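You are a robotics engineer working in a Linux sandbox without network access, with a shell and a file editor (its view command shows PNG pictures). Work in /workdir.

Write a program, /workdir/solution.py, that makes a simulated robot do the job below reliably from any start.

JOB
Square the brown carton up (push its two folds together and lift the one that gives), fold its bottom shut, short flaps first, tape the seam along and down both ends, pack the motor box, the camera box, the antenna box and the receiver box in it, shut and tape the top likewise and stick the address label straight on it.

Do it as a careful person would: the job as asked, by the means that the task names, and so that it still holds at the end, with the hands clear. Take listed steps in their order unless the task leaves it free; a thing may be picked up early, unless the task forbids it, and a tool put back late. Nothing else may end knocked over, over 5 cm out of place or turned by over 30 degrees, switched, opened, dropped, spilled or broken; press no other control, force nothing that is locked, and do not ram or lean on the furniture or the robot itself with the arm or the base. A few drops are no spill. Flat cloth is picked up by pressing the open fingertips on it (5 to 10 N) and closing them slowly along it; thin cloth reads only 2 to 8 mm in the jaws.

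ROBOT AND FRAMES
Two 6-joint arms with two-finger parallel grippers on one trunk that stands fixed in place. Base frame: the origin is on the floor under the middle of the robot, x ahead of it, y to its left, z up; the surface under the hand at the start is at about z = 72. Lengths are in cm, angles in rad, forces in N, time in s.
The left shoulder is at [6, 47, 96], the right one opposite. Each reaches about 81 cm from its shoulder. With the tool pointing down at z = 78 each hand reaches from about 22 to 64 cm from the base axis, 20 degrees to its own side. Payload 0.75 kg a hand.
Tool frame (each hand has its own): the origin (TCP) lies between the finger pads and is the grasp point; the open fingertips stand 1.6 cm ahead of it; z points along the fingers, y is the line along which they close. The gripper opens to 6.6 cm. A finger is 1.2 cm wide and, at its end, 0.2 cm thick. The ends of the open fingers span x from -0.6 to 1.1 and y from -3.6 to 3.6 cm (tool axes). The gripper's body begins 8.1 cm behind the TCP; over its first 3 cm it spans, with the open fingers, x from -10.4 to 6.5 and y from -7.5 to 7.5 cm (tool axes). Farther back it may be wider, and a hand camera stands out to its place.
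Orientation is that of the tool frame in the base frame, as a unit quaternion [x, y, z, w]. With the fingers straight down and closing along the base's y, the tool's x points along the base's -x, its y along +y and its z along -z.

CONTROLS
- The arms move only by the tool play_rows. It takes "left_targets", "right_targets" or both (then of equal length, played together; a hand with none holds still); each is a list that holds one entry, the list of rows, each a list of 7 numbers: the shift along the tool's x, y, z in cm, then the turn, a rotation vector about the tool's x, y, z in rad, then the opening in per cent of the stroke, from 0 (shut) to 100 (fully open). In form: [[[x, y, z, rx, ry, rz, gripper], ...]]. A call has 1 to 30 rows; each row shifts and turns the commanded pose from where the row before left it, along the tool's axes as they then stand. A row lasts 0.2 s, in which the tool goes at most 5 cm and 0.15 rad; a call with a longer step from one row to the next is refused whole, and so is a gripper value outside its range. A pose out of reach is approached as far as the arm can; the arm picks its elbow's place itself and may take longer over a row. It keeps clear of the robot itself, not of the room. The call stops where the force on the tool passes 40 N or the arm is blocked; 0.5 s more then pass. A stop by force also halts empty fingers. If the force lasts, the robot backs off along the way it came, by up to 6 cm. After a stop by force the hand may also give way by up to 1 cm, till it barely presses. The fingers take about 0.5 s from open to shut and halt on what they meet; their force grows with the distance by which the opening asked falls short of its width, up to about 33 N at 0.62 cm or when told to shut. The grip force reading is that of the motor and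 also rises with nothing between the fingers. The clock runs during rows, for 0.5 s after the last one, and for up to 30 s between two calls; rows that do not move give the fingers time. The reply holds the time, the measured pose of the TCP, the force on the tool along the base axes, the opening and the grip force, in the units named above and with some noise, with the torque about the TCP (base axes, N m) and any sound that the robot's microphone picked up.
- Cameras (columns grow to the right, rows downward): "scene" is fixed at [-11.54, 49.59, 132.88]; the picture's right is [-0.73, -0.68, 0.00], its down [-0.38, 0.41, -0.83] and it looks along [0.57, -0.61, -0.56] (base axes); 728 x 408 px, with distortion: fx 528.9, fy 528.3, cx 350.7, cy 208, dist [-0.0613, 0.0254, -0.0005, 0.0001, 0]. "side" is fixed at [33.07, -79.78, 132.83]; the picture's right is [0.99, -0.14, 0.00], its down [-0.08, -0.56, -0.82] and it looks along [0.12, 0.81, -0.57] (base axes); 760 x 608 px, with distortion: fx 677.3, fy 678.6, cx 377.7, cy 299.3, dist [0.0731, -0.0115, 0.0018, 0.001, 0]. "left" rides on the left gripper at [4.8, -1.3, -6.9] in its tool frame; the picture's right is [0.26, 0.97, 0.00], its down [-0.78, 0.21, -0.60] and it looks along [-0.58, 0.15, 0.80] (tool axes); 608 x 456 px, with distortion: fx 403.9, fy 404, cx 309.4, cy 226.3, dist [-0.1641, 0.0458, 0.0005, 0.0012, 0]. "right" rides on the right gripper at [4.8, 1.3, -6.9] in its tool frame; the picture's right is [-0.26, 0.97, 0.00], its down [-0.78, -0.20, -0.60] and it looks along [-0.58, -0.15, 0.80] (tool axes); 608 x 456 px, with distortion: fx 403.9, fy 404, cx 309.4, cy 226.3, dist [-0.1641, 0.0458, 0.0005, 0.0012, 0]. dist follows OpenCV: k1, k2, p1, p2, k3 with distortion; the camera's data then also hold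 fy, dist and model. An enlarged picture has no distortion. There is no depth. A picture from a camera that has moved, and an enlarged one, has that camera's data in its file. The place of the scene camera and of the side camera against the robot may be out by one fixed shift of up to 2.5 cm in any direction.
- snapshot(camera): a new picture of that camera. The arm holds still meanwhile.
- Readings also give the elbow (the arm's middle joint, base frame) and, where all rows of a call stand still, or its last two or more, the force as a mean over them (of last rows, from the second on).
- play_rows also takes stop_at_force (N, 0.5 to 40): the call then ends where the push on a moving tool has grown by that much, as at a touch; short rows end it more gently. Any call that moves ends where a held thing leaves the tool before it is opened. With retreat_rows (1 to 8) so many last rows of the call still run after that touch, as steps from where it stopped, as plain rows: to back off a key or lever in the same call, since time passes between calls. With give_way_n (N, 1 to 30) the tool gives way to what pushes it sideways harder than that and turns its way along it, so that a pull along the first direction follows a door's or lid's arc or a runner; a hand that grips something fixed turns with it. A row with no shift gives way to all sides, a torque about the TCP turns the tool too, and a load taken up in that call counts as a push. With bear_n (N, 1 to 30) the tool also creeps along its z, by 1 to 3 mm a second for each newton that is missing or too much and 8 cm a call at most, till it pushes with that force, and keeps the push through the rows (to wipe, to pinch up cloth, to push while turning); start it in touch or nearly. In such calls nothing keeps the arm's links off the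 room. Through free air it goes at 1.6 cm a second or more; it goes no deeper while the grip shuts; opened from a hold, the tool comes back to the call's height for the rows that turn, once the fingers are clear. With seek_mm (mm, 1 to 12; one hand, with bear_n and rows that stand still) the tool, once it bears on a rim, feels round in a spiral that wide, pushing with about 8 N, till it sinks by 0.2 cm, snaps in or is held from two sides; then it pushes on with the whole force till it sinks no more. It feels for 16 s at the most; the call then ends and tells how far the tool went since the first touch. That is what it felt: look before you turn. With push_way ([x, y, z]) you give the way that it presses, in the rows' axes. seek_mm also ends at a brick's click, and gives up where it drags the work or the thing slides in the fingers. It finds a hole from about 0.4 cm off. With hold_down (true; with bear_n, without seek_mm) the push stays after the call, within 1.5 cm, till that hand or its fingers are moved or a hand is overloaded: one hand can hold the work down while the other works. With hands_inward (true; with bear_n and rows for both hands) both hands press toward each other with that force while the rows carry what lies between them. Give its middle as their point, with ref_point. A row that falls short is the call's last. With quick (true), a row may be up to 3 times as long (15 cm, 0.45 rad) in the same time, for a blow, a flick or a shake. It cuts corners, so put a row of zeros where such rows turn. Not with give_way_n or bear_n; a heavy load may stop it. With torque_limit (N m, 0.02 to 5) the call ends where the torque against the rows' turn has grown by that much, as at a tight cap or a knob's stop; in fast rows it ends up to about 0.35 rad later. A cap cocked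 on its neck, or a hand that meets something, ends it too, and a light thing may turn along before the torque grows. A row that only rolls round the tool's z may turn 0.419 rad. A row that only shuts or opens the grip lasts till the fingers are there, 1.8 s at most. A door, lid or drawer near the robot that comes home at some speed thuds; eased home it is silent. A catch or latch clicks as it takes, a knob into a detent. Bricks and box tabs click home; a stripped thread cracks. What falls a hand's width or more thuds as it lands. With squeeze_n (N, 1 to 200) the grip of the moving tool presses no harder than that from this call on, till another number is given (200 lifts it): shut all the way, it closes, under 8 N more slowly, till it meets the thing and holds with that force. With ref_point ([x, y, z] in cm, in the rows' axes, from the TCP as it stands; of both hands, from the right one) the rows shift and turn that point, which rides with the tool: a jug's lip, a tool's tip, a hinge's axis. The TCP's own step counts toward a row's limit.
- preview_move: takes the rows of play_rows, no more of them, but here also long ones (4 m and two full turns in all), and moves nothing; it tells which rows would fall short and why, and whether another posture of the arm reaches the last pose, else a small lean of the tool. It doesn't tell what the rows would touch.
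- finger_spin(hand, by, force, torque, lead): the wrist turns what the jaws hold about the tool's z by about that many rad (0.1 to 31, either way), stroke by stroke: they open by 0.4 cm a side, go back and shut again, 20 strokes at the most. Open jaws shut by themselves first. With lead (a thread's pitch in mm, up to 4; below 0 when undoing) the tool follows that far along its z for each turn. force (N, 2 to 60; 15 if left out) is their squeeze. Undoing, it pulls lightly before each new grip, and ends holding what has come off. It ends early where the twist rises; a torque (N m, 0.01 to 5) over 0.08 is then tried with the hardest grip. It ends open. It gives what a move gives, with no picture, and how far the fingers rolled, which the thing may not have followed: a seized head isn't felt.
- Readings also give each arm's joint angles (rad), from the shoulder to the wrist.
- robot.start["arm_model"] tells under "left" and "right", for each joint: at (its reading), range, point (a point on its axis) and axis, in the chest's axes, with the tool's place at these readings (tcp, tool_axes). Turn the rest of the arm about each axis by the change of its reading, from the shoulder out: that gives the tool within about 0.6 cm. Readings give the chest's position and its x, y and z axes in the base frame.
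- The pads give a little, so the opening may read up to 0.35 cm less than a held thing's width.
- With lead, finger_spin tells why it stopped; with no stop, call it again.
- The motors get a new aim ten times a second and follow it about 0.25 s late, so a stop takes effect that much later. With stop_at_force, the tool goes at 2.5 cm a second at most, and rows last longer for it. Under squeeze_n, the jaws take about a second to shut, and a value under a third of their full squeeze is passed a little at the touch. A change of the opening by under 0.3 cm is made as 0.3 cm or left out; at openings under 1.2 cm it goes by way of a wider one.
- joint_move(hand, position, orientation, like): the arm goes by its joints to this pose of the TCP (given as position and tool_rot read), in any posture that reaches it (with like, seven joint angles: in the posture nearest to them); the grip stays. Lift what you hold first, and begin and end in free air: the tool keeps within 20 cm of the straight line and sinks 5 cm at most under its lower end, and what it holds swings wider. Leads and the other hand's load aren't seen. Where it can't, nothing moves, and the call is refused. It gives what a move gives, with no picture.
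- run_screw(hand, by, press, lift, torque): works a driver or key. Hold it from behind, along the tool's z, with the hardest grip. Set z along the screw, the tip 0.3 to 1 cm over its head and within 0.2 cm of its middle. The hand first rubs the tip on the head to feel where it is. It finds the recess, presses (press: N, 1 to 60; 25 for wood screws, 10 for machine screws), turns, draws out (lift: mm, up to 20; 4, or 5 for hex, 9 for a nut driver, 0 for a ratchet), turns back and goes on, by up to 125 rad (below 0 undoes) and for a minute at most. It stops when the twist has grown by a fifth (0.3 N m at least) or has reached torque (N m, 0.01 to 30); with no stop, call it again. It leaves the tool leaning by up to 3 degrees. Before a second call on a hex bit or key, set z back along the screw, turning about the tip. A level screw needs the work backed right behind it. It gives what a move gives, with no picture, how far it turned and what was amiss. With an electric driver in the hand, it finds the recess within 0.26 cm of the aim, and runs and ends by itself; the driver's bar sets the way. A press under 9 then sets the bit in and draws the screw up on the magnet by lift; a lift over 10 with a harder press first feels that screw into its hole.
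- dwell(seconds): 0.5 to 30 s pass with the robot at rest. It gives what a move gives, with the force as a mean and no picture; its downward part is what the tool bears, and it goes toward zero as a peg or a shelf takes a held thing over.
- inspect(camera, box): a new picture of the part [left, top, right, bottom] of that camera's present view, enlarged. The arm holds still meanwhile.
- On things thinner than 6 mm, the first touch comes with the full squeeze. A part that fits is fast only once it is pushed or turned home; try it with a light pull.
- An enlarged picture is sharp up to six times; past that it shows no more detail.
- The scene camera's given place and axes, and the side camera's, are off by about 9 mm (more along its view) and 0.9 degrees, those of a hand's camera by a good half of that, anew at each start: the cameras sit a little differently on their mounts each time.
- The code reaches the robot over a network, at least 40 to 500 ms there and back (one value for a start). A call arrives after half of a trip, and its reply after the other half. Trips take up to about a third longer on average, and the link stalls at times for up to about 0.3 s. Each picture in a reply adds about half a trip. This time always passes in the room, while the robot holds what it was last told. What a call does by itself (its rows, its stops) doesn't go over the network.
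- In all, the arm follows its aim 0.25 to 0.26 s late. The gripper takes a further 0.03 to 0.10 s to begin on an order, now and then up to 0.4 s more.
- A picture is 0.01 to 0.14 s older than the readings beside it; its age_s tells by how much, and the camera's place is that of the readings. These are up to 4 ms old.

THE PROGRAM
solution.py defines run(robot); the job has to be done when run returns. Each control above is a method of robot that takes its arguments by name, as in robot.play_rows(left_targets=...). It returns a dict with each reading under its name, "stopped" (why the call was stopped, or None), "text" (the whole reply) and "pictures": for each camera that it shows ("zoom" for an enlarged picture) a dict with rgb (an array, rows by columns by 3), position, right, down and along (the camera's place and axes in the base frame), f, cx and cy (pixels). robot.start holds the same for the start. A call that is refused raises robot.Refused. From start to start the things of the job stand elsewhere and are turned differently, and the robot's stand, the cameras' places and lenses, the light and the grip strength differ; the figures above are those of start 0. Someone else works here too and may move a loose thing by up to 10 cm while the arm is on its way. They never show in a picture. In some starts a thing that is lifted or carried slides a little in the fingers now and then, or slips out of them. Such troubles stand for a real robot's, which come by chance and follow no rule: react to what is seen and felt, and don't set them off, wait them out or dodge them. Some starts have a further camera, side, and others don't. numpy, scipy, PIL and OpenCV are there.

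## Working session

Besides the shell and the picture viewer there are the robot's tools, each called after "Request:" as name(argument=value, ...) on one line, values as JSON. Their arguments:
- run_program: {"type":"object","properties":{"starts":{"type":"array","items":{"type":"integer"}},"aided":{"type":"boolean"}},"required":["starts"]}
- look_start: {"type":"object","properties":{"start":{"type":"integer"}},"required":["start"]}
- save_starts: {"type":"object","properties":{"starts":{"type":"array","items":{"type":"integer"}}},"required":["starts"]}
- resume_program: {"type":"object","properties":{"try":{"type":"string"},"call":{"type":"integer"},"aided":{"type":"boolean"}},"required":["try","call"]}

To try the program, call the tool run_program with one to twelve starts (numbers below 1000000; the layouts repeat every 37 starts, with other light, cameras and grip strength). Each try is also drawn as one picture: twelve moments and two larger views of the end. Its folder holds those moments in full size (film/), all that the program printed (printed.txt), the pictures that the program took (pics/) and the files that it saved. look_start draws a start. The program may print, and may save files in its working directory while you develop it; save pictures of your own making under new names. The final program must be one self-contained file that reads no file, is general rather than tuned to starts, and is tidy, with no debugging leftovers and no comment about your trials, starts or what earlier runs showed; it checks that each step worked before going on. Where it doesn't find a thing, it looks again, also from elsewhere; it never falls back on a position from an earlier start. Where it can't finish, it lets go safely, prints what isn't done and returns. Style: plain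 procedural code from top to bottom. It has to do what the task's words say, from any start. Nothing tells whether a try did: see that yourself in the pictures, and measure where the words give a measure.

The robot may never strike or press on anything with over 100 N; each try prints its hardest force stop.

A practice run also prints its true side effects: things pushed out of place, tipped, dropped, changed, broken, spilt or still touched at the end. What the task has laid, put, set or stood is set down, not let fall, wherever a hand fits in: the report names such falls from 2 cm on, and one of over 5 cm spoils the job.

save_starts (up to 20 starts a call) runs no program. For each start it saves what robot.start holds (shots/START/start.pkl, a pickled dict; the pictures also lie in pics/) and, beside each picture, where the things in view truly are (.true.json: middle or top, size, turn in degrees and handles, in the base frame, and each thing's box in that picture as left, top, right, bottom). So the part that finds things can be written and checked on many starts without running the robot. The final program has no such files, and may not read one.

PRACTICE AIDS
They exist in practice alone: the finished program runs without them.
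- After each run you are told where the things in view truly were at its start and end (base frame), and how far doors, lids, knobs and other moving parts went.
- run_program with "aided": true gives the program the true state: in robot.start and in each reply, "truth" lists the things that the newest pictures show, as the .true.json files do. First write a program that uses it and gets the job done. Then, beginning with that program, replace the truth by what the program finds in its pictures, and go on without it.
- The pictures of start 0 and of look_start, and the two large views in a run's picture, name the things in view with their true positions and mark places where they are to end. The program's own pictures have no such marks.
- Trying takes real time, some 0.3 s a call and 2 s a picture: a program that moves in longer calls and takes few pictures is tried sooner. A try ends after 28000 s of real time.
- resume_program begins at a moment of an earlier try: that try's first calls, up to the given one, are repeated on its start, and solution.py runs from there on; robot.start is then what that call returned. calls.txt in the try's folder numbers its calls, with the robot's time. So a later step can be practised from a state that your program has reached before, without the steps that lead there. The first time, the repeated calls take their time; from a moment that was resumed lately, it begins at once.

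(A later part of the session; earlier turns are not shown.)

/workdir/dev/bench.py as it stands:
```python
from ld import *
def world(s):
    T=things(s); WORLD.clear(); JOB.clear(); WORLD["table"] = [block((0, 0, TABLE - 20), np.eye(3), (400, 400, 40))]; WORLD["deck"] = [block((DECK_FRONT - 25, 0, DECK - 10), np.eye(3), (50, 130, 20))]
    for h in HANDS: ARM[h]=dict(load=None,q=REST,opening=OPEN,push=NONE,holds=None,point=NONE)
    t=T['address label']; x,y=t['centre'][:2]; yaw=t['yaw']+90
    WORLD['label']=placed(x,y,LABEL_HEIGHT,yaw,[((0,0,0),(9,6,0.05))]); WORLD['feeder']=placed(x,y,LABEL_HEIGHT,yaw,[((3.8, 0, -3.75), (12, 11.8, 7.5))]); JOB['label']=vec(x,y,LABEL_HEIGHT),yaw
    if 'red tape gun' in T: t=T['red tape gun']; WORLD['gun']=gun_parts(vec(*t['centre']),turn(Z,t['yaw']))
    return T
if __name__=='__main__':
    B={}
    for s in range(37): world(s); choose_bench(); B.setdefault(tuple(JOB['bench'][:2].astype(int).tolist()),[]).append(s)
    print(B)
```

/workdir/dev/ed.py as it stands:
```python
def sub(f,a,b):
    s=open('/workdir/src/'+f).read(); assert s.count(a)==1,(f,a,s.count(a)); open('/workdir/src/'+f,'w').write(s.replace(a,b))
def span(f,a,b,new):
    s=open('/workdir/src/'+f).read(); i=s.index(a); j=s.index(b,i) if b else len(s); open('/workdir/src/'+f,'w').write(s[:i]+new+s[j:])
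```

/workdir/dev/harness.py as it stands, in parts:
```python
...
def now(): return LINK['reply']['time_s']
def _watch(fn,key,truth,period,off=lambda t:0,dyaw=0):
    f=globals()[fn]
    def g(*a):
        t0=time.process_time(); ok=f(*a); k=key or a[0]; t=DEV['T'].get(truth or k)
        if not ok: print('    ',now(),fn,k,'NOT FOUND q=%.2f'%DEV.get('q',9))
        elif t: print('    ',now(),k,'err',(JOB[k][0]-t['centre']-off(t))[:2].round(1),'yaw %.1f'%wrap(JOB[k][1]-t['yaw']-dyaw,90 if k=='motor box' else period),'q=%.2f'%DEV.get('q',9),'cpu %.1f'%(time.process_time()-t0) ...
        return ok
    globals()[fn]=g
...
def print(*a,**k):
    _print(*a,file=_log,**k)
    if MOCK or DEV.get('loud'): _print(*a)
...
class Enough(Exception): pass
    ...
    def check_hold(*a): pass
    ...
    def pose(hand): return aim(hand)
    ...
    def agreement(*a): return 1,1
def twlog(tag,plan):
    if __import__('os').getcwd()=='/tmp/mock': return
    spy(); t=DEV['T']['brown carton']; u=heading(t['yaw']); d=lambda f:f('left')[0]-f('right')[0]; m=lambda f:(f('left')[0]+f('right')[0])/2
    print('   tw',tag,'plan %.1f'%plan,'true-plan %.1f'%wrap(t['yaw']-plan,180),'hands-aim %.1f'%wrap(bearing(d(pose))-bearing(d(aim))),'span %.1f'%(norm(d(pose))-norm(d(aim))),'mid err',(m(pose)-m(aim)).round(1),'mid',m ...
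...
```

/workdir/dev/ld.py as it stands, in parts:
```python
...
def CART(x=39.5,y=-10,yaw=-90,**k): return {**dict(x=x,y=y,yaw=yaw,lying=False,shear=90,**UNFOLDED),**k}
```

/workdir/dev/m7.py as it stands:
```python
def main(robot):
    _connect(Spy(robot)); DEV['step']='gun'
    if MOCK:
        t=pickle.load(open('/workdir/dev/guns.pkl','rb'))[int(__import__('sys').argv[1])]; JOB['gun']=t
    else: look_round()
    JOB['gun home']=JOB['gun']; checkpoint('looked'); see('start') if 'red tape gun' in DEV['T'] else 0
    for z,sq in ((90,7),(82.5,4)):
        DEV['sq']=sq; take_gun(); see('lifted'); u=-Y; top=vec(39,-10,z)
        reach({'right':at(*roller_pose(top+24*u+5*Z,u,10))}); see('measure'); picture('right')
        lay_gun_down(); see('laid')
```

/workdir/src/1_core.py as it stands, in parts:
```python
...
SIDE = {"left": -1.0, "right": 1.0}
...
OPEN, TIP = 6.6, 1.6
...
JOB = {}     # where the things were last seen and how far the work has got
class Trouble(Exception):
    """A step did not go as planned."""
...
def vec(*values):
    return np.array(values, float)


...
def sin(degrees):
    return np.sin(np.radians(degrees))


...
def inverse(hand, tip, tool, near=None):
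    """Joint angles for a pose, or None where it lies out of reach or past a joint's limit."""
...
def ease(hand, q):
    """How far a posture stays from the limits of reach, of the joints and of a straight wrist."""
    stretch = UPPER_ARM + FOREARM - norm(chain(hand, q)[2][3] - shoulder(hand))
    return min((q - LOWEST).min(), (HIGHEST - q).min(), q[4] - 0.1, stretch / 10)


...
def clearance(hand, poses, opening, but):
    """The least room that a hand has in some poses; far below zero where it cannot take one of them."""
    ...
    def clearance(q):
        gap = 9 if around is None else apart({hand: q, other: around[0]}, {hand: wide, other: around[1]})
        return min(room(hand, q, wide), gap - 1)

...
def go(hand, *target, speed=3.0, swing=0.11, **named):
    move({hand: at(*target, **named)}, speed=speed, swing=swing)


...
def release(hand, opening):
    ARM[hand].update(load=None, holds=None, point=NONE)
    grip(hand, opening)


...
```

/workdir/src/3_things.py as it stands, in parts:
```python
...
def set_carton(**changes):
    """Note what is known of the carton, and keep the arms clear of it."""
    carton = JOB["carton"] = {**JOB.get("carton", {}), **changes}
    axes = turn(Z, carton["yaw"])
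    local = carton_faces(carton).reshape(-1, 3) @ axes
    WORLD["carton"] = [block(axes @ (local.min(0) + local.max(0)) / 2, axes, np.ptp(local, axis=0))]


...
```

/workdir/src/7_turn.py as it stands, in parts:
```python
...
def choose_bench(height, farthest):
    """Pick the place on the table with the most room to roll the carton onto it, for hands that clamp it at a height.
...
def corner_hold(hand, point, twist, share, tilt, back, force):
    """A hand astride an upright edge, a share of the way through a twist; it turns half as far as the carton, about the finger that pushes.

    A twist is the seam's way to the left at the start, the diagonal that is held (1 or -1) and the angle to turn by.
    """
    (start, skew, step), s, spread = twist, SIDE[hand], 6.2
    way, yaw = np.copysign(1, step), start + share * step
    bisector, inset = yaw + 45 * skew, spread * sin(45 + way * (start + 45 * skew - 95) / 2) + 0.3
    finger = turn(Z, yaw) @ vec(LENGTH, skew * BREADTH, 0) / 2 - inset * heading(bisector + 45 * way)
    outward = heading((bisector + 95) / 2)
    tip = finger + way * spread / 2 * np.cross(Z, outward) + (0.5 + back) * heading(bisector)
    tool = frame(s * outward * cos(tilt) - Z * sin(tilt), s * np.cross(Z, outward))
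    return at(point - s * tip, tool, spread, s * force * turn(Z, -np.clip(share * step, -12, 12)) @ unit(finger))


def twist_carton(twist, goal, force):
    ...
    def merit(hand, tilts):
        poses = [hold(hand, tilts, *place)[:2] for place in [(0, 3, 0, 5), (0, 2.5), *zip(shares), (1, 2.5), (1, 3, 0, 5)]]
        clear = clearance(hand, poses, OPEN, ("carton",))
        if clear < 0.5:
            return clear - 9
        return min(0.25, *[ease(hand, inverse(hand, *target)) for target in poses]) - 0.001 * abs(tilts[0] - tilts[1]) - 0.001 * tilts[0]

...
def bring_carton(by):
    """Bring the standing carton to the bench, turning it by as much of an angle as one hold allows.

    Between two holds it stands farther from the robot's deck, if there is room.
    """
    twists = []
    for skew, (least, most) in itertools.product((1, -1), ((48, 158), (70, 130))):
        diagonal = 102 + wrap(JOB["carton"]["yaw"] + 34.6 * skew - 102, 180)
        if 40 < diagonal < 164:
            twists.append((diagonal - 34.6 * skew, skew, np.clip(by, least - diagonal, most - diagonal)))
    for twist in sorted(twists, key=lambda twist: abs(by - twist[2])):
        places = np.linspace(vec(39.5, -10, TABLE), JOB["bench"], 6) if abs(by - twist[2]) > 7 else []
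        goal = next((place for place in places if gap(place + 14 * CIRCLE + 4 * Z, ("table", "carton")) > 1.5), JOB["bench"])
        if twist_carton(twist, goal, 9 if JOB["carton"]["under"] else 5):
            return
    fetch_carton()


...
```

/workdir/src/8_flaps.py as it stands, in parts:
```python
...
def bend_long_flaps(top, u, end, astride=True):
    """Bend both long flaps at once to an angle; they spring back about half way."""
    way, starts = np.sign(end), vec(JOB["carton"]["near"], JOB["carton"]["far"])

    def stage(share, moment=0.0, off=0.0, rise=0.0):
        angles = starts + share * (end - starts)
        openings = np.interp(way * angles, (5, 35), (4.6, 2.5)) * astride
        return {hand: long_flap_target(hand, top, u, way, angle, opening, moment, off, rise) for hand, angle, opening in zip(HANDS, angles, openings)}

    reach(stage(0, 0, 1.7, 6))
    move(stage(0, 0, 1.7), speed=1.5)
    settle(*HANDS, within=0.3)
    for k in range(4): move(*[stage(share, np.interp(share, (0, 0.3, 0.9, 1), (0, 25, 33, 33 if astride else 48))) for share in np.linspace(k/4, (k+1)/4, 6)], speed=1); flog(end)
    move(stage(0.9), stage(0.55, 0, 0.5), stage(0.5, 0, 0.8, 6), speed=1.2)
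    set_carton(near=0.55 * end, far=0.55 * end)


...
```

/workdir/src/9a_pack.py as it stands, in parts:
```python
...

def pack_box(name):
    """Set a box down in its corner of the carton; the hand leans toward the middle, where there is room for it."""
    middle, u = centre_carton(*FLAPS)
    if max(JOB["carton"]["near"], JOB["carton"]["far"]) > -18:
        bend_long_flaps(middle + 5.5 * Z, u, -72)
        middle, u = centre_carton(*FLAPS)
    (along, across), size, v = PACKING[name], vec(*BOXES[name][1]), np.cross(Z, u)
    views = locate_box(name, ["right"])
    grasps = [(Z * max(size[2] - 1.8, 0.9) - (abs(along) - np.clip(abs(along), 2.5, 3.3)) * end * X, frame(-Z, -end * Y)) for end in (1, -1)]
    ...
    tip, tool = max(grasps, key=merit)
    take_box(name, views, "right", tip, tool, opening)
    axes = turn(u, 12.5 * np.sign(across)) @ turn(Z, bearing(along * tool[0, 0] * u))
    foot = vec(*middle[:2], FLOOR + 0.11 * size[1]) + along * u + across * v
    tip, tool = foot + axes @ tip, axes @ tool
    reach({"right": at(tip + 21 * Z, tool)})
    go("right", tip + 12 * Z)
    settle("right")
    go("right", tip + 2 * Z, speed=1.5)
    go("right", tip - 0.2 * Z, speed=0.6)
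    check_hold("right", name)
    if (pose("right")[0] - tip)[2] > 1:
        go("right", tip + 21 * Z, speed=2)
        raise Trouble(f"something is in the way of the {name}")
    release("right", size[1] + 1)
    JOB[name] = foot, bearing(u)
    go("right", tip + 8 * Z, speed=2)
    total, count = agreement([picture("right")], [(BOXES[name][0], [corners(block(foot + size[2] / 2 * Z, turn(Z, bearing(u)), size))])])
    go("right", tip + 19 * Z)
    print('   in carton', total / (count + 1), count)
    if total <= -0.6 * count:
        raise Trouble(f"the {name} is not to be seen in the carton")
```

```bash
cd /workdir; python3 - <<'P'
import sys; sys.path.insert(0,'/workdir/dev')
from ed import *
span('9a_pack.py','''    go("right", tip + 2 * Z, speed=1.5)''','''    release("right"''','''    for nudge in (0, 0.9, -1.8):
        tip, foot = (point + nudge * np.sign(along) * u for point in (tip, foot))
        go("right", tip + 5 * Z, speed=1.5)
        if sinks(tip + 2.2 * Z, 0.7) and sinks(tip - 0.2 * Z, 1.2):
            break
        go("right", tip + 5 * Z, speed=1.5)
    else:
        go("right", tip + 21 * Z, speed=2)
        raise Trouble(f"something is in the way of the {name}")
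    check_hold("right", name)
''')
sub('9a_pack.py','''def pack_box(name):''','''def sinks(tip, within):
    """Lower the right hand to a point; returns whether it came down that far."""
    go("right", tip, speed=0.7)
    return (pose("right")[0] - tip)[2] < within


def pack_box(name):''')
P
sed -i 's/^def _watch(fn,key/def _watch(fn,key/' dev/harness.py
cat > dev/t30.py <<'P'
from bench import *
import io,contextlib
# twist feasibility over the benches
class Stop(Exception): pass
def _r(t): raise Stop
import ld
ld.reach=_r
def twlog(*a): pass
for s in (0,2,11,13,27,30):
  world(s)
  for h,far,under in ((12.9,67.3,0),(6.7,73,90)):
    choose_bench(h,far); b=JOB['bench']; out=[]
    for x,y,yaw,by in ((b[0],b[1],-270,180),(39.5,-10,-166.6,76.6),(b[0],b[1],-100,10),(b[0],b[1],-80,-10),(51,-12,-162,72)):
        JOB.pop('carton',0); set_carton(**CART(x,y,yaw,near=90,far=90,left=90,right=90,under=under)); o=io.StringIO()
        with contextlib.redirect_stdout(o):
            try: ld.bring_carton(by)
            except Stop: pass
            except Exception as e: print(type(e).__name__)
        out.append(re.sub(r"np.float64|'left': |'right': |twist|  +",'',o.getvalue().strip()).replace('\n',' / '))
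    print(s,b[:2],*out,sep='\n    ' if s==0 else ' | ') if s==0 else print(s,b[:2],*[re.sub(r'\{.*?\}','',x) for x in out],sep=' | ')
P
cd dev; time python3 t30.py
```

```text
0
    [ 39. -10.]
     [ 90.-1. 103.] {(40, 60), (30, 30)} [0.19, -108.0] /  [90. -1. 75.] {(30, 30), (30, 30)} [(0.2), 0.22]
     [13.1. 77.] {(30, 60), (30, 30)} [0.19, 0.22]
     [80.1. 10.] {(60, 60), (30, 30)} [0.19, 0.22]
     [100.1. -10.] {(60, 60), (30, 30)} [0.19, 0.22]
     [18.1. 72.] {(30, 30), (30, 30)} [-108.0, 0.22] /  [18.1. 72.] {(30, 30), (30, 30)} [-108.0, 0.22] /  [198.-1.-5.] {(50, 60), (30, 30)} [0.19, -108.0] /  [198.-1. -33.] {(50, 60), (30, 30)} [0.19, -108.0] / KeyError
0
    [ 37. -10.]
     [ 90.-1. 103.] {(30, 70), (60, 70)} [(-9.91), 0.03]
     [13.1. 77.] {(50, 70), (40, 40)} [(0.17), 0.21]
     [80.1. 10.] {(70, 70), (30, 30)} [0.18, 0.22]
     [100.1. -10.] {(70, 70), (30, 30)} [0.18, 0.22]
     [18.1. 72.] {(30, 30), (30, 30)} [-108.0, 0.22] /  [18.1. 72.] {(30, 30), (30, 30)} [-108.0, 0.22] /  [198.-1.-5.] {(60, 70), (30, 30)} [0.18, -108.0] /  [198.-1. -33.] {(60, 70), (30, 30)} [0.18, -108.0] / KeyError
2 | [ 39. -10.] |  [ 90.-1. 103.]  [0.19, -108.0] /  [90. -1. 75.]  [(0.2), 0.22] |  [13.1. 77.]  [0.19, 0.22] |  [80.1. 10.]  [0.19, 0.22] |  [100.1. -10.]  [0.19, 0.22] |  [18.1. 72.]  [-108.0, 0.22] /  [18.1. 72.]  [-108.0, 0.22] /  [198.-1.-5.]  [0.19, -108.0] /  [198.-1. -33.]  [0.19, -108.0] / KeyError
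2 | [ 38. -17.] |  [ 90.-1. 103.]  [(-9.91), 0.03] |  [13.1. 77.]  [(0.18), 0.21] |  [80.1. 10.]  [0.19, 0.22] |  [100.1. -10.]  [0.19, 0.22] |  [18.1. 72.]  [-108.0, 0.22] /  [18.1. 72.]  [-108.0, 0.22] /  [198.-1.-5.]  [0.18, -108.0] /  [198.-1. -33.]  [0.18, -108.0] / KeyError
11 | [ 39. -11.] |  [ 90.-1. 103.]  [0.19, -108.0] /  [90. -1. 75.]  [(0.2), 0.22] |  [13.1. 77.]  [0.19, 0.22] |  [80.1. 10.]  [0.19, 0.22] |  [100.1. -10.]  [0.19, 0.22] |  [18.1. 72.]  [-108.0, 0.22] /  [18.1. 72.]  [-108.0, 0.22] /  [198.-1.-5.]  [0.19, -108.0] /  [198.-1. -33.]  [0.19, -108.0] / KeyError
11 | [38. -9.] |  [ 90.-1. 103.]  [(-9.91), 0.03] |  [13.1. 77.]  [(0.17), 0.21] |  [80.1. 10.]  [0.18, 0.22] |  [100.1. -10.]  [0.18, 0.22] |  [18.1. 72.]  [-108.0, 0.22] /  [18.1. 72.]  [-108.0, 0.22] /  [198.-1.-5.]  [0.18, -108.0] /  [198.-1. -33.]  [0.18, -108.0] / KeyError
13 | [ 39. -10.] |  [ 90.-1. 103.]  [0.19, -108.0] /  [90. -1. 75.]  [(0.2), 0.22] |  [13.1. 77.]  [0.19, 0.22] |  [80.1. 10.]  [0.19, 0.22] |  [100.1. -10.]  [0.19, 0.22] |  [18.1. 72.]  [-108.0, 0.22] /  [18.1. 72.]  [-108.0, 0.22] /  [198.-1.-5.]  [0.19, -108.0] /  [198.-1. -33.]  [0.19, -108.0] / KeyError
13 | [ 37. -17.] |  [ 90.-1. 103.]  [(-9.91), 0.03] |  [13.1. 77.]  [(0.18), 0.21] |  [80.1. 10.]  [0.19, 0.22] |  [100.1. -10.]  [0.19, 0.22] |  [18.1. 72.]  [-108.0, 0.22] /  [18.1. 72.]  [-108.0, 0.22] /  [198.-1.-5.]  [0.18, -108.0] /  [198.-1. -33.]  [0.18, -108.0] / KeyError
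27 | [ 36. -10.] |  [ 90.-1. 103.]  [0.19, -108.0] /  [90. -1. 75.]  [(0.2), 0.22] |  [13.1. 77.]  [0.19, 0.22] |  [80.1. 10.]  [0.19, 0.22] |  [100.1. -10.]  [0.19, 0.22] |  [18.1. 72.]  [-108.0, 0.22] /  [18.1. 72.]  [-108.0, 0.22] /  [198.-1.-5.]  [0.19, -108.0] /  [198.-1. -33.]  [0.19, -108.0] / KeyError
27 | [ 36. -17.] |  [ 90.-1. 103.]  [(-9.91), 0.03] |  [13.1. 77.]  [(0.17), 0.21] |  [80.1. 10.]  [0.19, 0.22] |  [100.1. -10.]  [0.18, 0.22] |  [18.1. 72.]  [-108.0, 0.22] /  [18.1. 72.]  [-108.0, 0.22] /  [198.-1.-5.]  [0.18, -108.0] /  [198.-1. -33.]  [0.18, -108.0] / KeyError
30 | [ 37. -12.] |  [ 90.-1. 103.]  [0.19, -108.0] /  [90. -1. 75.]  [0.19, 0.22] |  [13.1. 77.]  [0.19, 0.22] |  [80.1. 10.]  [0.19, 0.22] |  [100.1. -10.]  [0.19, 0.22] |  [18.1. 72.]  [-108.0, 0.22] /  [18.1. 72.]  [-108.0, 0.22] /  [198.-1.-5.]  [0.19, -108.0] /  [198.-1. -33.]  [0.19, -108.0] / KeyError
30 | [ 37. -12.] |  [ 90.-1. 103.]  [(-10.39), 0.15] /  [90. -1. 75.]  [0.18, 0.2] |  [13.1. 77.]  [0.04, 0.21] |  [80.1. 10.]  [0.18, 0.22] |  [100.1. -10.]  [0.18, 0.22] |  [18.1. 72.]  [-108.0, 0.22] /  [18.1. 72.]  [-108.0, 0.22] /  [198.-1.-5.]  [(-8.59), -108.0] /  [198.-1. -33.]  [0.18, -108.0] / KeyError
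real	0m54.640s
user	0m54.684s
sys	0m0.104s
```

```bash
cd /workdir; python3 - <<'P'
import sys; sys.path.insert(0,'/workdir/dev')
from ed import *
sub('7_turn.py','''    (start, skew, step), s, spread = twist, SIDE[hand], 6.2
    way, yaw = np.copysign(1, step), start + share * step
    bisector, inset = yaw + 45 * skew, spread * sin(45 + way * (start + 45 * skew - 95) / 2) + 0.3
''','''    (start, skew, step), s = twist, SIDE[hand]
    way, yaw, spread = np.copysign(1, step), start + share * step, 6.2 - 0.028 * abs(share * step)
    bisector, inset = yaw + 45 * skew, 6.2 * sin(45 + way * (start + 45 * skew - 95) / 2) + 0.3 + 0.4 * share * (way != skew)
''')
sub('7_turn.py','clearance(hand, poses, OPEN, ("carton",))','clearance(hand, poses, 4.5, ("carton",))')
P
sed -i 's/,(51,-12,-162,72)):/):/; s/for s in (0,2,11,13,27,30)/for s in (0,11,27,30)/' dev/t30.py; cd dev; python3 t30.py
```

```text
0
    [ 39. -10.]
     [ 90.-1. 103.] {(40, 60), (40, 50)} [0.19, 0.05]
     [13.1. 77.] {(30, 60), (30, 30)} [0.19, 0.22]
     [80.1. 10.] {(60, 60), (30, 30)} [0.19, 0.22]
     [100.1. -10.] {(60, 60), (30, 30)} [0.19, 0.22]
0
    [ 37. -10.]
     [ 90.-1. 103.] {(40, 70), (50, 70)} [0.18, 0.18]
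     [13.1. 77.] {(50, 70), (40, 40)} [(0.17), 0.21]
     [80.1. 10.] {(70, 70), (30, 30)} [0.18, 0.22]
     [100.1. -10.] {(70, 70), (30, 30)} [0.18, 0.22]
11 | [ 39. -11.] |  [ 90.-1. 103.]  [0.19, 0.05] |  [13.1. 77.]  [0.19, 0.22] |  [80.1. 10.]  [0.19, 0.22] |  [100.1. -10.]  [0.19, 0.22]
11 | [38. -9.] |  [ 90.-1. 103.]  [0.18, 0.18] |  [13.1. 77.]  [(0.17), 0.21] |  [80.1. 10.]  [0.18, 0.22] |  [100.1. -10.]  [0.18, 0.22]
27 | [ 36. -10.] |  [ 90.-1. 103.]  [0.19, 0.05] |  [13.1. 77.]  [0.19, 0.22] |  [80.1. 10.]  [0.19, 0.22] |  [100.1. -10.]  [0.19, 0.22]
27 | [ 36. -17.] |  [ 90.-1. 103.]  [(0.13), 0.18] |  [13.1. 77.]  [(0.18), 0.21] |  [80.1. 10.]  [0.19, 0.22] |  [100.1. -10.]  [0.19, 0.22]
30 | [ 37. -12.] |  [ 90.-1. 103.]  [0.19, 0.17] |  [13.1. 77.]  [0.19, 0.22] |  [80.1. 10.]  [0.19, 0.22] |  [100.1. -10.]  [0.19, 0.22]
30 | [ 37. -12.] |  [ 90.-1. 103.]  [(-9.05), 0.19] |  [13.1. 77.]  [0.04, 0.21] |  [80.1. 10.]  [0.18, 0.22] |  [100.1. -10.]  [0.18, 0.22]
```

```bash
cd /workdir/dev; cat > t31.py <<'P'
from bench import *
world(0)
for h,tw,k in (('right',(90,-1,103),1),('right',(90,-1,97),1),('left',(13,1,77),0),('left',(7,1,83),0)):
 for z in (87.6,80.3):
  for x,y in ((39.5,-10),(38.5,-10),(38.5,-12),(40.5,-9)):
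    out=[]
    for tilt in (20,30,40,45,50,60,70):
        es=[]
        for back,rise in ((0,0),(2.5,0),(3,5)):
            q=inverse(h,*corner_hold(h,vec(x,y,z+rise),tw,k,tilt,back,0)[:2]); es.append(-1 if q is None else ease(h,q))
        out.append('%d:%s'%(tilt,'/'.join('%.0f'%(100*e) if e>-1 else '-' for e in es)))
    if (x,y)!=(40.5,-9) or z>85: print(h,tw,z,x,y,*out)
P
python3 t31.py
```

```text
right (90, -1, 103) 87.6 39.5 -10 20:13/-/- 30:21/10/6 40:28/18/8 45:31/19/8 50:33/21/9 60:38/23/10 70:38/25/10
right (90, -1, 103) 87.6 38.5 -10 20:17/8/13 30:25/16/16 40:32/24/17 45:35/27/18 50:38/30/18 60:42/33/19 70:45/34/19
right (90, -1, 103) 87.6 38.5 -12 20:20/11/16 30:28/19/20 40:35/27/22 45:38/30/23 50:41/34/24 60:46/39/26 70:49/42/27
right (90, -1, 103) 87.6 40.5 -9 20:-/-/- 30:13/-/- 40:20/5/- 45:23/7/- 50:23/8/- 60:25/11/- 70:25/12/-
right (90, -1, 103) 80.3 39.5 -10 20:-/-/- 30:7/-/- 40:16/7/13 45:20/12/17 50:23/16/21 60:29/22/24 70:33/27/27
right (90, -1, 103) 80.3 38.5 -10 20:-/-/- 30:12/-/11 40:20/13/19 45:24/17/23 50:27/21/26 60:33/27/32 70:37/31/36
right (90, -1, 103) 80.3 38.5 -12 20:-/-/- 30:14/6/13 40:23/15/22 45:27/20/26 50:30/23/29 60:36/30/35 70:40/35/40
right (90, -1, 97) 87.6 39.5 -10 20:21/14/20 30:29/22/26 40:36/29/27 45:38/32/27 50:41/35/27 60:45/39/26 70:47/41/26
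right (90, -1, 97) 87.6 38.5 -10 20:25/19/25 30:33/26/32 40:39/33/36 45:42/36/36 50:45/39/36 60:49/44/36 70:51/47/34
right (90, -1, 97) 87.6 38.5 -12 20:27/20/27 30:35/28/34 40:42/36/40 45:45/39/41 50:47/42/42 60:52/47/42 70:55/50/42
right (90, -1, 97) 87.6 40.5 -9 20:16/7/12 30:23/15/14 40:30/22/14 45:33/25/15 50:35/26/15 60:39/27/14 70:38/28/13
right (90, -1, 97) 80.3 39.5 -10 20:6/-/8 30:15/8/16 40:23/17/24 45:27/21/28 50:30/24/31 60:35/30/36 70:38/34/39
right (90, -1, 97) 80.3 38.5 -10 20:10/-/13 30:19/13/21 40:27/21/29 45:30/25/32 50:34/28/35 60:39/34/40 70:42/38/43
right (90, -1, 97) 80.3 38.5 -12 20:11/-/14 30:21/15/23 40:29/23/31 45:33/27/34 50:36/31/37 60:41/37/43 70:45/41/47
left (13, 1, 77) 87.6 39.5 -10 20:30/30/38 30:34/34/41 40:35/36/42 45:35/36/38 50:34/35/30 60:20/23/13 70:-/5/-
left (13, 1, 77) 87.6 38.5 -10 20:33/33/41 30:37/37/45 40:39/39/46 45:38/39/45 50:37/39/38 60:27/31/20 70:7/12/-
left (13, 1, 77) 87.6 38.5 -12 20:29/29/38 30:33/33/40 40:34/35/40 45:33/34/34 50:31/33/26 60:14/18/8 70:-/-/-
left (13, 1, 77) 87.6 40.5 -9 20:29/28/37 30:33/33/40 40:34/35/40 45:34/35/35 50:33/34/28 60:19/22/11 70:-/4/-
left (13, 1, 77) 80.3 39.5 -10 20:14/14/25 30:20/20/30 40:23/24/33 45:24/24/33 50:24/25/32 60:20/22/27 70:10/15/10
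left (13, 1, 77) 80.3 38.5 -10 20:17/17/28 30:23/23/33 40:26/27/36 45:27/28/36 50:27/28/36 60:24/26/33 70:16/20/17
left (13, 1, 77) 80.3 38.5 -12 20:13/13/24 30:19/19/29 40:22/22/31 45:22/23/31 50:21/23/30 60:17/19/22 70:-/9/-
left (7, 1, 83) 87.6 39.5 -10 20:22/21/29 30:26/25/31 40:27/26/24 45:26/26/18 50:20/20/11 60:5/6/- 70:-/-/-
left (7, 1, 83) 87.6 38.5 -10 20:25/24/32 30:29/29/35 40:31/30/32 45:30/30/26 50:28/28/19 60:12/13/- 70:-/-/-
left (7, 1, 83) 87.6 38.5 -12 20:21/20/28 30:24/24/30 40:25/25/21 45:22/22/14 50:15/16/7 60:-/-/- 70:-/-/-
left (7, 1, 83) 87.6 40.5 -9 20:21/19/27 30:25/23/29 40:26/25/21 45:25/23/15 50:18/18/8 60:-/4/- 70:-/-/-
left (7, 1, 83) 80.3 39.5 -10 20:6/5/16 30:12/11/21 40:15/15/23 45:16/15/23 50:15/15/22 60:10/11/9 70:-/-/-
left (7, 1, 83) 80.3 38.5 -10 20:10/9/20 30:16/15/24 40:19/19/27 45:20/19/27 50:19/19/26 60:16/16/17 70:-/7/-
left (7, 1, 83) 80.3 38.5 -12 20:5/-/15 30:11/10/20 40:13/13/21 45:13/13/21 50:12/13/19 60:-/7/4 70:-/-/-
```

```bash
cd /workdir; python3 - <<'P'
import sys; sys.path.insert(0,'/workdir/dev')
from ed import *
sub('7_turn.py','((48, 158), (70, 130))','((48, 156), (54, 150), (70, 130))')
sub('7_turn.py','if 40 < diagonal < 164:','if 36 < diagonal < 164:')
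sub('7_turn.py','for twist in sorted(twists, key','for twist in sorted(set(twists), key')
P
dev/r; cd dev; sed -i 's/^def twlog(tag,plan):/def twlog(tag,plan):/' harness.py; cd ..; python3 -m pyflakes solution.py 2>/dev/null | head; sed -i "s/for k in range(4): move(\*\[stage(share, np.interp(share, (0, 0.3, 0.9, 1), (0, 25, 33, 33 if astride else 48))) for share in np.linspace(k\/4, (k+1)\/4, 6)\], speed=1); flog(end)/move(*[stage(share, np.interp(share, (0, 0.3, 0.9, 1), (0, 25, 33, 33 if astride else 48))) for share in np.linspace(0, 1, 24)], speed=1)/" src/8_flaps.py; grep -n "linspace(0, 1, 24)" src/8_flaps.py | cut -c1-60; dev/r;  python3 dev/mock.py 10 124_start10/ck_turn_over1.pkl 2>&1 | tail -5; cat dev/mock.py | head -40
```

```text
16:41:29
63:    move(*[stage(share, np.interp(share, (0, 0.3, 0.9, 1)
16:41:30
                                   ~~~~^^^^^^^
KeyError: 'rgb'

END look_round1 t 690.7 calls 9 real 1
MOCK OK 9 calls 690.7 s
#!/usr/bin/env python3
"kinematic dry run of solution.py: mock.py START [ck.pkl]"
import sys,os,runpy,pickle,json,glob,copy,numpy as np
from scipy.spatial.transform import Rotation as Rot
sys.path.insert(0,'/workdir/dev'); import lib1 as L
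s=sys.argv[1]; os.makedirs('/tmp/mock',exist_ok=True); os.chdir('/tmp/mock')
class Refused(Exception): pass
class Robot:
    Refused=Refused
    def __init__(s_):
        s_.start=pickle.load(open(f'/workdir/shots/{s}/start.pkl','rb'))
        s_.r={k:v for k,v in s_.start.items() if k not in('pictures','truth')}; s_.r['pictures']={}; s_.r['text']=''; s_.n=0
        if len(sys.argv)>2: s_.r=pickle.load(open('/workdir/runs/'+sys.argv[2],'rb'))['reply']; s_.r.pop('truth',0); s_.start={**s_.start,**s_.r,'pictures':s_.start['pictures']}
        s_.P={h:L.read_pose(h,s_.r) for h in L.HANDS}
    def play_rows(s_,**kw):
        r=s_.r=copy.deepcopy(s_.r); s_.n+=1; r['stopped']=None
        for h in L.HANDS:
            rows=kw.get(h+'_targets')
            if not rows: continue
            p,R=s_.P[h]; q=L.joints(h,r); assert len(rows[0])<=30
            for x in rows[0]:
                x=np.array(x); assert np.linalg.norm(x[:3])<=5 and np.linalg.norm(x[3:6])<=0.15,x
                p=p+R@x[:3]; R=R@Rot.from_rotvec(x[3:6]).as_matrix(); q2=L.ik(h,p,R,q)
                if q2 is None: print('MOCK: out of reach',h,p); continue
                if np.abs(q2-q).max()>0.45: print('MOCK: joint jump',h,q,q2)
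                q=q2
            s_.P[h]=(p,R); r[h+'_position']=list(p); r[h+'_tool_rot']=list(Rot.from_matrix(R).as_quat()); r[h+'_joint angles']=list(np.insert(q,2,0)); r[h+'_width']=x[6]*.066
            n=len(rows[0])
        r['time_s']=round(r['time_s']+0.2*n+0.7,1); return r
    def snapshot(s_,camera): return dict(text='',stopped=None,pictures={camera:s_.start['pictures'].get(camera)})
    def dwell(s_,seconds): return s_.r
R=Robot(); runpy.run_path('/workdir/solution.py')['run'](R); print('MOCK OK',R.n,'calls',R.r['time_s'],'s')
```

Request:
run_program(starts=[11,13,20,3,31,33,15,18,19,22,27,30], aided=true)

```text
start 11: the program ran to its end; ended at 1369 s after 694 calls; force stops 0; side effects: none; picture: runs/136_start11/film.png
truly, at the start (base frame, cm): brown carton middle [40.4, -14.9, 72.2], turned -78.0 degrees; motor box middle [29.4, 2.7, 74.0], turned 117.0 degrees; brown carton inside top [36.0, -15.8, 79.8], turned -78.0 degrees; camera box middle [43.8, 14.9, 73.8], turned -172.0 degrees; antenna box middle [42.1, 7.1, 73.4], turned 12.0 degrees; receiver box middle [40.8, 0.7, 73.2], turned 2.0 degrees; address label middle [55.0, 7.9, 79.5], turned -91.0 degrees; brown carton back bottom flap middle [34.8, -31.4, 73.1], turned to 0.0 degrees (shut 90.0, open 0.0); brown carton back wall middle [43.5, -29.6, 73.1], turned to 178.0 degrees (shut 90.0, open 0.0); brown carton right bottom flap middle [35.9, -34.8, 72.4], turned to -0.0 degrees (shut 90.0, open 0.0); brown carton front bottom flap middle [31.7, -16.7, 72.2], turned to 0.0 degrees (shut 90.0, open 0.0); brown carton right wall middle [44.2, -33.0, 72.4], turned to 2.0 degrees (shut 90.0, open 0.0); brown carton left bottom flap middle [31.4, -13.2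, 72.8], turned to 0.0 degrees (shut 90.0, open 0.0); brown carton left wall middle [39.7, -11.5, 72.8], turned to 2.0 degrees (shut 90.0, open 0.0); brown carton back top flap middle [52.2, -27.7, 73.1], turned to 0.0 degrees (shut 90.0, open 0.0); brown carton right top flap middle [52.5, -31.2, 72.4], turned to -0.0 degrees (shut 90.0, open 0.0)
truly, at the end (base frame, cm): brown carton middle [45.8, -8.3, 77.2], turned -86.0 degrees; motor box middle [42.1, -6.6, 74.6], turned -92.0 degrees; brown carton inside top [38.1, -8.8, 72.8], turned -86.0 degrees; camera box middle [34.7, -6.5, 74.4], turned 92.0 degrees; antenna box middle [41.9, -14.9, 74.1], turned 92.0 degrees; receiver box middle [35.6, -13.4, 73.9], turned 92.0 degrees; address label middle [34.5, -8.3, 82.5], turned -175.0 degrees; brown carton right top flap middle [38.5, -16.2, 81.8], turned to 91.0 degrees (shut 90.0, open 0.0); brown carton right wall middle [38.8, -20.1, 77.2], turned to 89.4 degrees (shut 90.0, open 0.0); brown carton back top flap middle [34.2, -9.2, 82.3], turned to 90.4 degrees (shut 90.0, open 0.0); red tape gun middle [42.3, -60.1, 74.9], turned 10.0 degrees; brown carton front top flap middle [41.9, -8.6, 82.3], turned to 90.3 degrees (shut 90.0, open 0.0); brown carton back wall middle [30.4, -9.4, 77.2], turned to 90.6 degrees (shut 90.0, open 0.0)
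truly, parts that move: brown carton back bottom flap turns from 90 (shut) to 0 (open) degrees: 0 at the start, 0 to 90.7 on the way, 90 at the end; brown carton back wall turns from 90 (shut) to 0 (open) degrees: 178 at the start, 45 to 178 on the way, 90.6 at the end; brown carton right bottom flap turns from 90 (shut) to 0 (open) degrees: -0 at the start, -0 to 172 on the way, 89.9 at the end; brown carton front bottom flap turns from 90 (shut) to 0 (open) degrees: 0 at the start, 0 to 90.7 on the way, 90 at the end; brown carton right wall turns from 90 (shut) to 0 (open) degrees: 2 at the start, 2 to 135 on the way, 89.4 at the end; brown carton left bottom flap turns from 90 (shut) to 0 (open) degrees: 0 at the start, 0 to 172 on the way, 89.7 at the end; brown carton left wall turns from 90 (shut) to 0 (open) degrees: 2 at the start, 2 to 135 on the way, 89.4 at the end; brown carton back top flap turns from 90 (shut) to 0 (open) degrees: 0 at the start, -67.7 to 90.5 on the way, 90.4 at the end
END travel1 t 1368.8 calls 694 real 1356

start 13: the program ran to its end; ended at 2231 s after 915 calls; force stops 0; side effects: none; picture: runs/136_start13/film.png
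truly, at the start (base frame, cm): brown carton middle [38.0, -11.2, 72.2], turned -99.0 degrees; motor box middle [28.7, 18.3, 74.0], turned 4.0 degrees; brown carton inside top [33.6, -10.5, 79.8], turned -99.0 degrees; camera box middle [30.1, 6.7, 73.8], turned -94.0 degrees; antenna box middle [41.7, 20.6, 73.4], turned 79.0 degrees; receiver box middle [38.6, 7.9, 73.2], turned 145.0 degrees; address label middle [49.5, 16.0, 79.5], turned -81.0 degrees; brown carton left bottom flap middle [30.1, -6.4, 72.8], turned to 0.0 degrees (shut 90.0, open 0.0); brown carton front bottom flap middle [29.2, -9.8, 72.2], turned to 0.0 degrees (shut 90.0, open 0.0); brown carton left wall middle [38.5, -7.8, 72.8], turned to 2.0 degrees (shut 90.0, open 0.0); label feeder middle [53.3, 16.6, 75.7], turned -81.0 degrees; brown carton back bottom flap middle [26.8, -24.6, 73.1], turned to 0.0 degrees (shut 90.0, open 0.0); brown carton back wall middle [35.6, -26.0, 73.1], turned to 178.0 degrees (shut 90.0, open 0.0); brown carton left top flap middle [46.9, -9.1, 72.8], turned to 0.0 degrees (shut 90.0, open 0.0); brown carton front top flap middle [46.7, -12.6, 72.2], turned to 0.0 degrees (shut 90.0, open 0.0); brown carton right bottom flap middle [26.7, -28.2, 72.4], turned to -0.0 degrees (shut 90.0, open 0.0)
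truly, at the end (base frame, cm): brown carton middle [30.7, -16.0, 77.2], turned 85.0 degrees; motor box middle [34.7, -18.5, 74.6], turned -1.0 degrees; brown carton inside top [38.3, -16.7, 72.8], turned 85.0 degrees; camera box middle [41.2, -21.0, 74.5], turned -98.0 degrees; antenna box middle [35.7, -10.5, 74.1], turned -99.0 degrees; receiver box middle [41.6, -11.3, 74.0], turned -98.0 degrees; address label middle [49.5, 16.1, 79.5], turned -81.0 degrees; brown carton back top flap middle [45.7, -16.9, 86.2], turned to 4.8 degrees (shut 90.0, open 0.0); brown carton front top flap middle [30.5, -16.0, 86.1], turned to -1.6 degrees (shut 90.0, open 0.0); brown carton left top flap middle [37.6, -23.9, 82.6], turned to 79.4 degrees (shut 90.0, open 0.0); brown carton right top flap middle [39.1, -9.1, 82.2], turned to 86.2 degrees (shut 90.0, open 0.0); brown carton back wall middle [46.0, -17.0, 77.3], turned to 91.6 degrees (shut 90.0, open 0.0); brown carton left wall middle [37.3, -27.6, 77.3], turned to 88.4 degrees (shut 90.0, open 0.0); brown carton right wall middle [39.4, -5.3, 77.3], turned to 88.4 degrees (shut 90.0, open 0.0); brown carton left bottom flap middle [37.6, -23.8, 72.6], turned to 89.7 degrees (shut 90.0, open 0.0); brown carton back bottom flap middle [42.2, -16.6, 72.2], turned to 89.8 degrees (shut 90.0, open 0.0)
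truly, parts that move: brown carton left bottom flap turns from 90 (shut) to 0 (open) degrees: 0 at the start, 0 to 172 on the way, 89.7 at the end; brown carton front bottom flap turns from 90 (shut) to 0 (open) degrees: 0 at the start, 0 to 90.5 on the way, 89.8 at the end; brown carton left wall turns from 90 (shut) to 0 (open) degrees: 2 at the start, 2 to 135 on the way, 88.4 at the end; brown carton back bottom flap turns from 90 (shut) to 0 (open) degrees: 0 at the start, 0 to 90.6 on the way, 89.8 at the end; brown carton back wall turns from 90 (shut) to 0 (open) degrees: 178 at the start, 45 to 178 on the way, 91.6 at the end; brown carton left top flap turns from 90 (shut) to 0 (open) degrees: 0 at the start, 0 to 136.9 on the way, 79.4 at the end; brown carton front top flap turns from 90 (shut) to 0 (open) degrees: 0 at the start, -68.3 to 9.4 on the way, -1.6 at the end; brown carton right bottom flap turns from 90 (shut) to 0 (open) degrees: -0 at the start, -0 to 172 on the way, 89.7 at the end
END fold_flaps2 t 2230.3 calls 915 real 1740 
 park_box1@30 take_box: the receiver box is no longer where it was 
 fold_flaps2@579 : the flaps do not stay folded 
 fold_flaps2@686 : the flaps do not stay folded 
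 fold_flaps2@795 : the flaps do not stay folded 
 fold_flaps2@911 : the flaps do not stay folded

start 20: the program ran to its end; ended at 1101 s after 464 calls; force stops 2, the hardest at 59 N; side effects: ct motor is still touched; ct camera is still touched; ct antenna is still touched; ct receiver is still touched; picture: runs/136_start20/film.png
truly, at the start (base frame, cm): brown carton middle [42.7, -15.9, 72.2], turned -105.0 degrees; motor box middle [29.1, 15.0, 74.0], turned -132.0 degrees; brown carton inside top [38.4, -14.7, 79.8], turned -105.0 degrees; camera box middle [30.4, 3.2, 73.8], turned 88.0 degrees; antenna box middle [41.4, 20.1, 73.4], turned -87.0 degrees; receiver box middle [39.9, 7.2, 73.2], turned 107.0 degrees; address label middle [49.0, 17.4, 79.5], turned -79.0 degrees; brown carton back bottom flap middle [30.3, -28.1, 73.1], turned to 0.0 degrees (shut 90.0, open 0.0); brown carton front bottom flap middle [34.1, -13.6, 72.2], turned to 0.0 degrees (shut 90.0, open 0.0); brown carton back wall middle [38.9, -30.4, 73.1], turned to 178.0 degrees (shut 90.0, open 0.0); brown carton left bottom flap middle [35.4, -10.3, 72.8], turned to 0.0 degrees (shut 90.0, open 0.0); brown carton left wall middle [43.6, -12.5, 72.8], turned to 2.0 degrees (shut 90.0, open 0.0); brown carton right bottom flap middle [29.8, -31.6, 72.4], turned to -0.0 degrees (shut 90.0, open 0.0); brown carton right wall middle [38.0, -33.8, 72.4], turned to 2.0 degrees (shut 90.0, open 0.0); brown carton back top flap middle [47.5, -32.6, 73.1], turned to 0.0 degrees (shut 90.0, open 0.0); brown carton front top flap middle [51.3, -18.1, 72.2], turned to 0.0 degrees (shut 90.0, open 0.0)
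truly, at the end (base frame, cm): brown carton middle [46.9, -11.9, 84.6], turned 93.0 degrees; motor box middle [13.9, 4.2, 85.3], turned 179.0 degrees; brown carton inside top [39.2, -12.3, 89.1], turned 93.0 degrees; camera box middle [4.1, 4.3, 85.1], turned -1.0 degrees; antenna box middle [13.9, -5.3, 84.7], turned 178.0 degrees; receiver box middle [3.8, -5.3, 84.5], turned -1.0 degrees; address label middle [49.0, 17.4, 79.5], turned -79.0 degrees; brown carton back bottom flap middle [35.3, -12.4, 89.7], turned to 90.7 degrees (shut 90.0, open 0.0); brown carton back wall middle [31.5, -12.6, 84.6], turned to 90.9 degrees (shut 90.0, open 0.0); brown carton left bottom flap middle [39.7, -19.6, 89.0], turned to 94.7 degrees (shut 90.0, open 0.0); brown carton right bottom flap middle [38.7, -4.9, 88.8], turned to 97.3 degrees (shut 90.0, open 0.0); brown carton front bottom flap middle [43.1, -12.1, 89.7], turned to 90.3 degrees (shut 90.0, open 0.0); brown carton left wall middle [39.8, -23.4, 84.6], turned to 89.1 degrees (shut 90.0, open 0.0); brown carton right wall middle [38.5, -1.1, 84.6], turned to 89.1 degrees (shut 90.0, open 0.0)
truly, parts that move: brown carton back bottom flap turns from 90 (shut) to 0 (open) degrees: 0 at the start, 0 to 90.7 on the way, 90.7 at the end; brown carton front bottom flap turns from 90 (shut) to 0 (open) degrees: 0 at the start, -0.3 to 90.7 on the way, 90.3 at the end; brown carton back wall turns from 90 (shut) to 0 (open) degrees: 178 at the start, 45 to 178 on the way, 90.9 at the end; brown carton left bottom flap turns from 90 (shut) to 0 (open) degrees: 0 at the start, 0 to 172 on the way, 94.7 at the end; brown carton left wall turns from 90 (shut) to 0 (open) degrees: 2 at the start, 2 to 135 on the way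, 89.1 at the end; brown carton right bottom flap turns from 90 (shut) to 0 (open) degrees: -0 at the start, -0 to 172 on the way, 97.3 at the end; brown carton right wall turns from 90 (shut) to 0 (open) degrees: 2 at the start, 2 to 135 on the way, 89.1 at the end; brown carton back top flap turns from 90 (shut) to 0 (open) degrees: 0 at the start, -3 to 2 on the way, -0.8 at the end
END tape_half2 t 1100.9 calls 464 real 1110 
 tape_half2@296 run_tape>measure_gun: the tape gun does not hang as it should 
 tape_half2@329 run_tape>measure_gun: the tape gun does not hang as it should 
 tape_half2@364 run_tape>measure_gun: the tape gun does not hang as it should 
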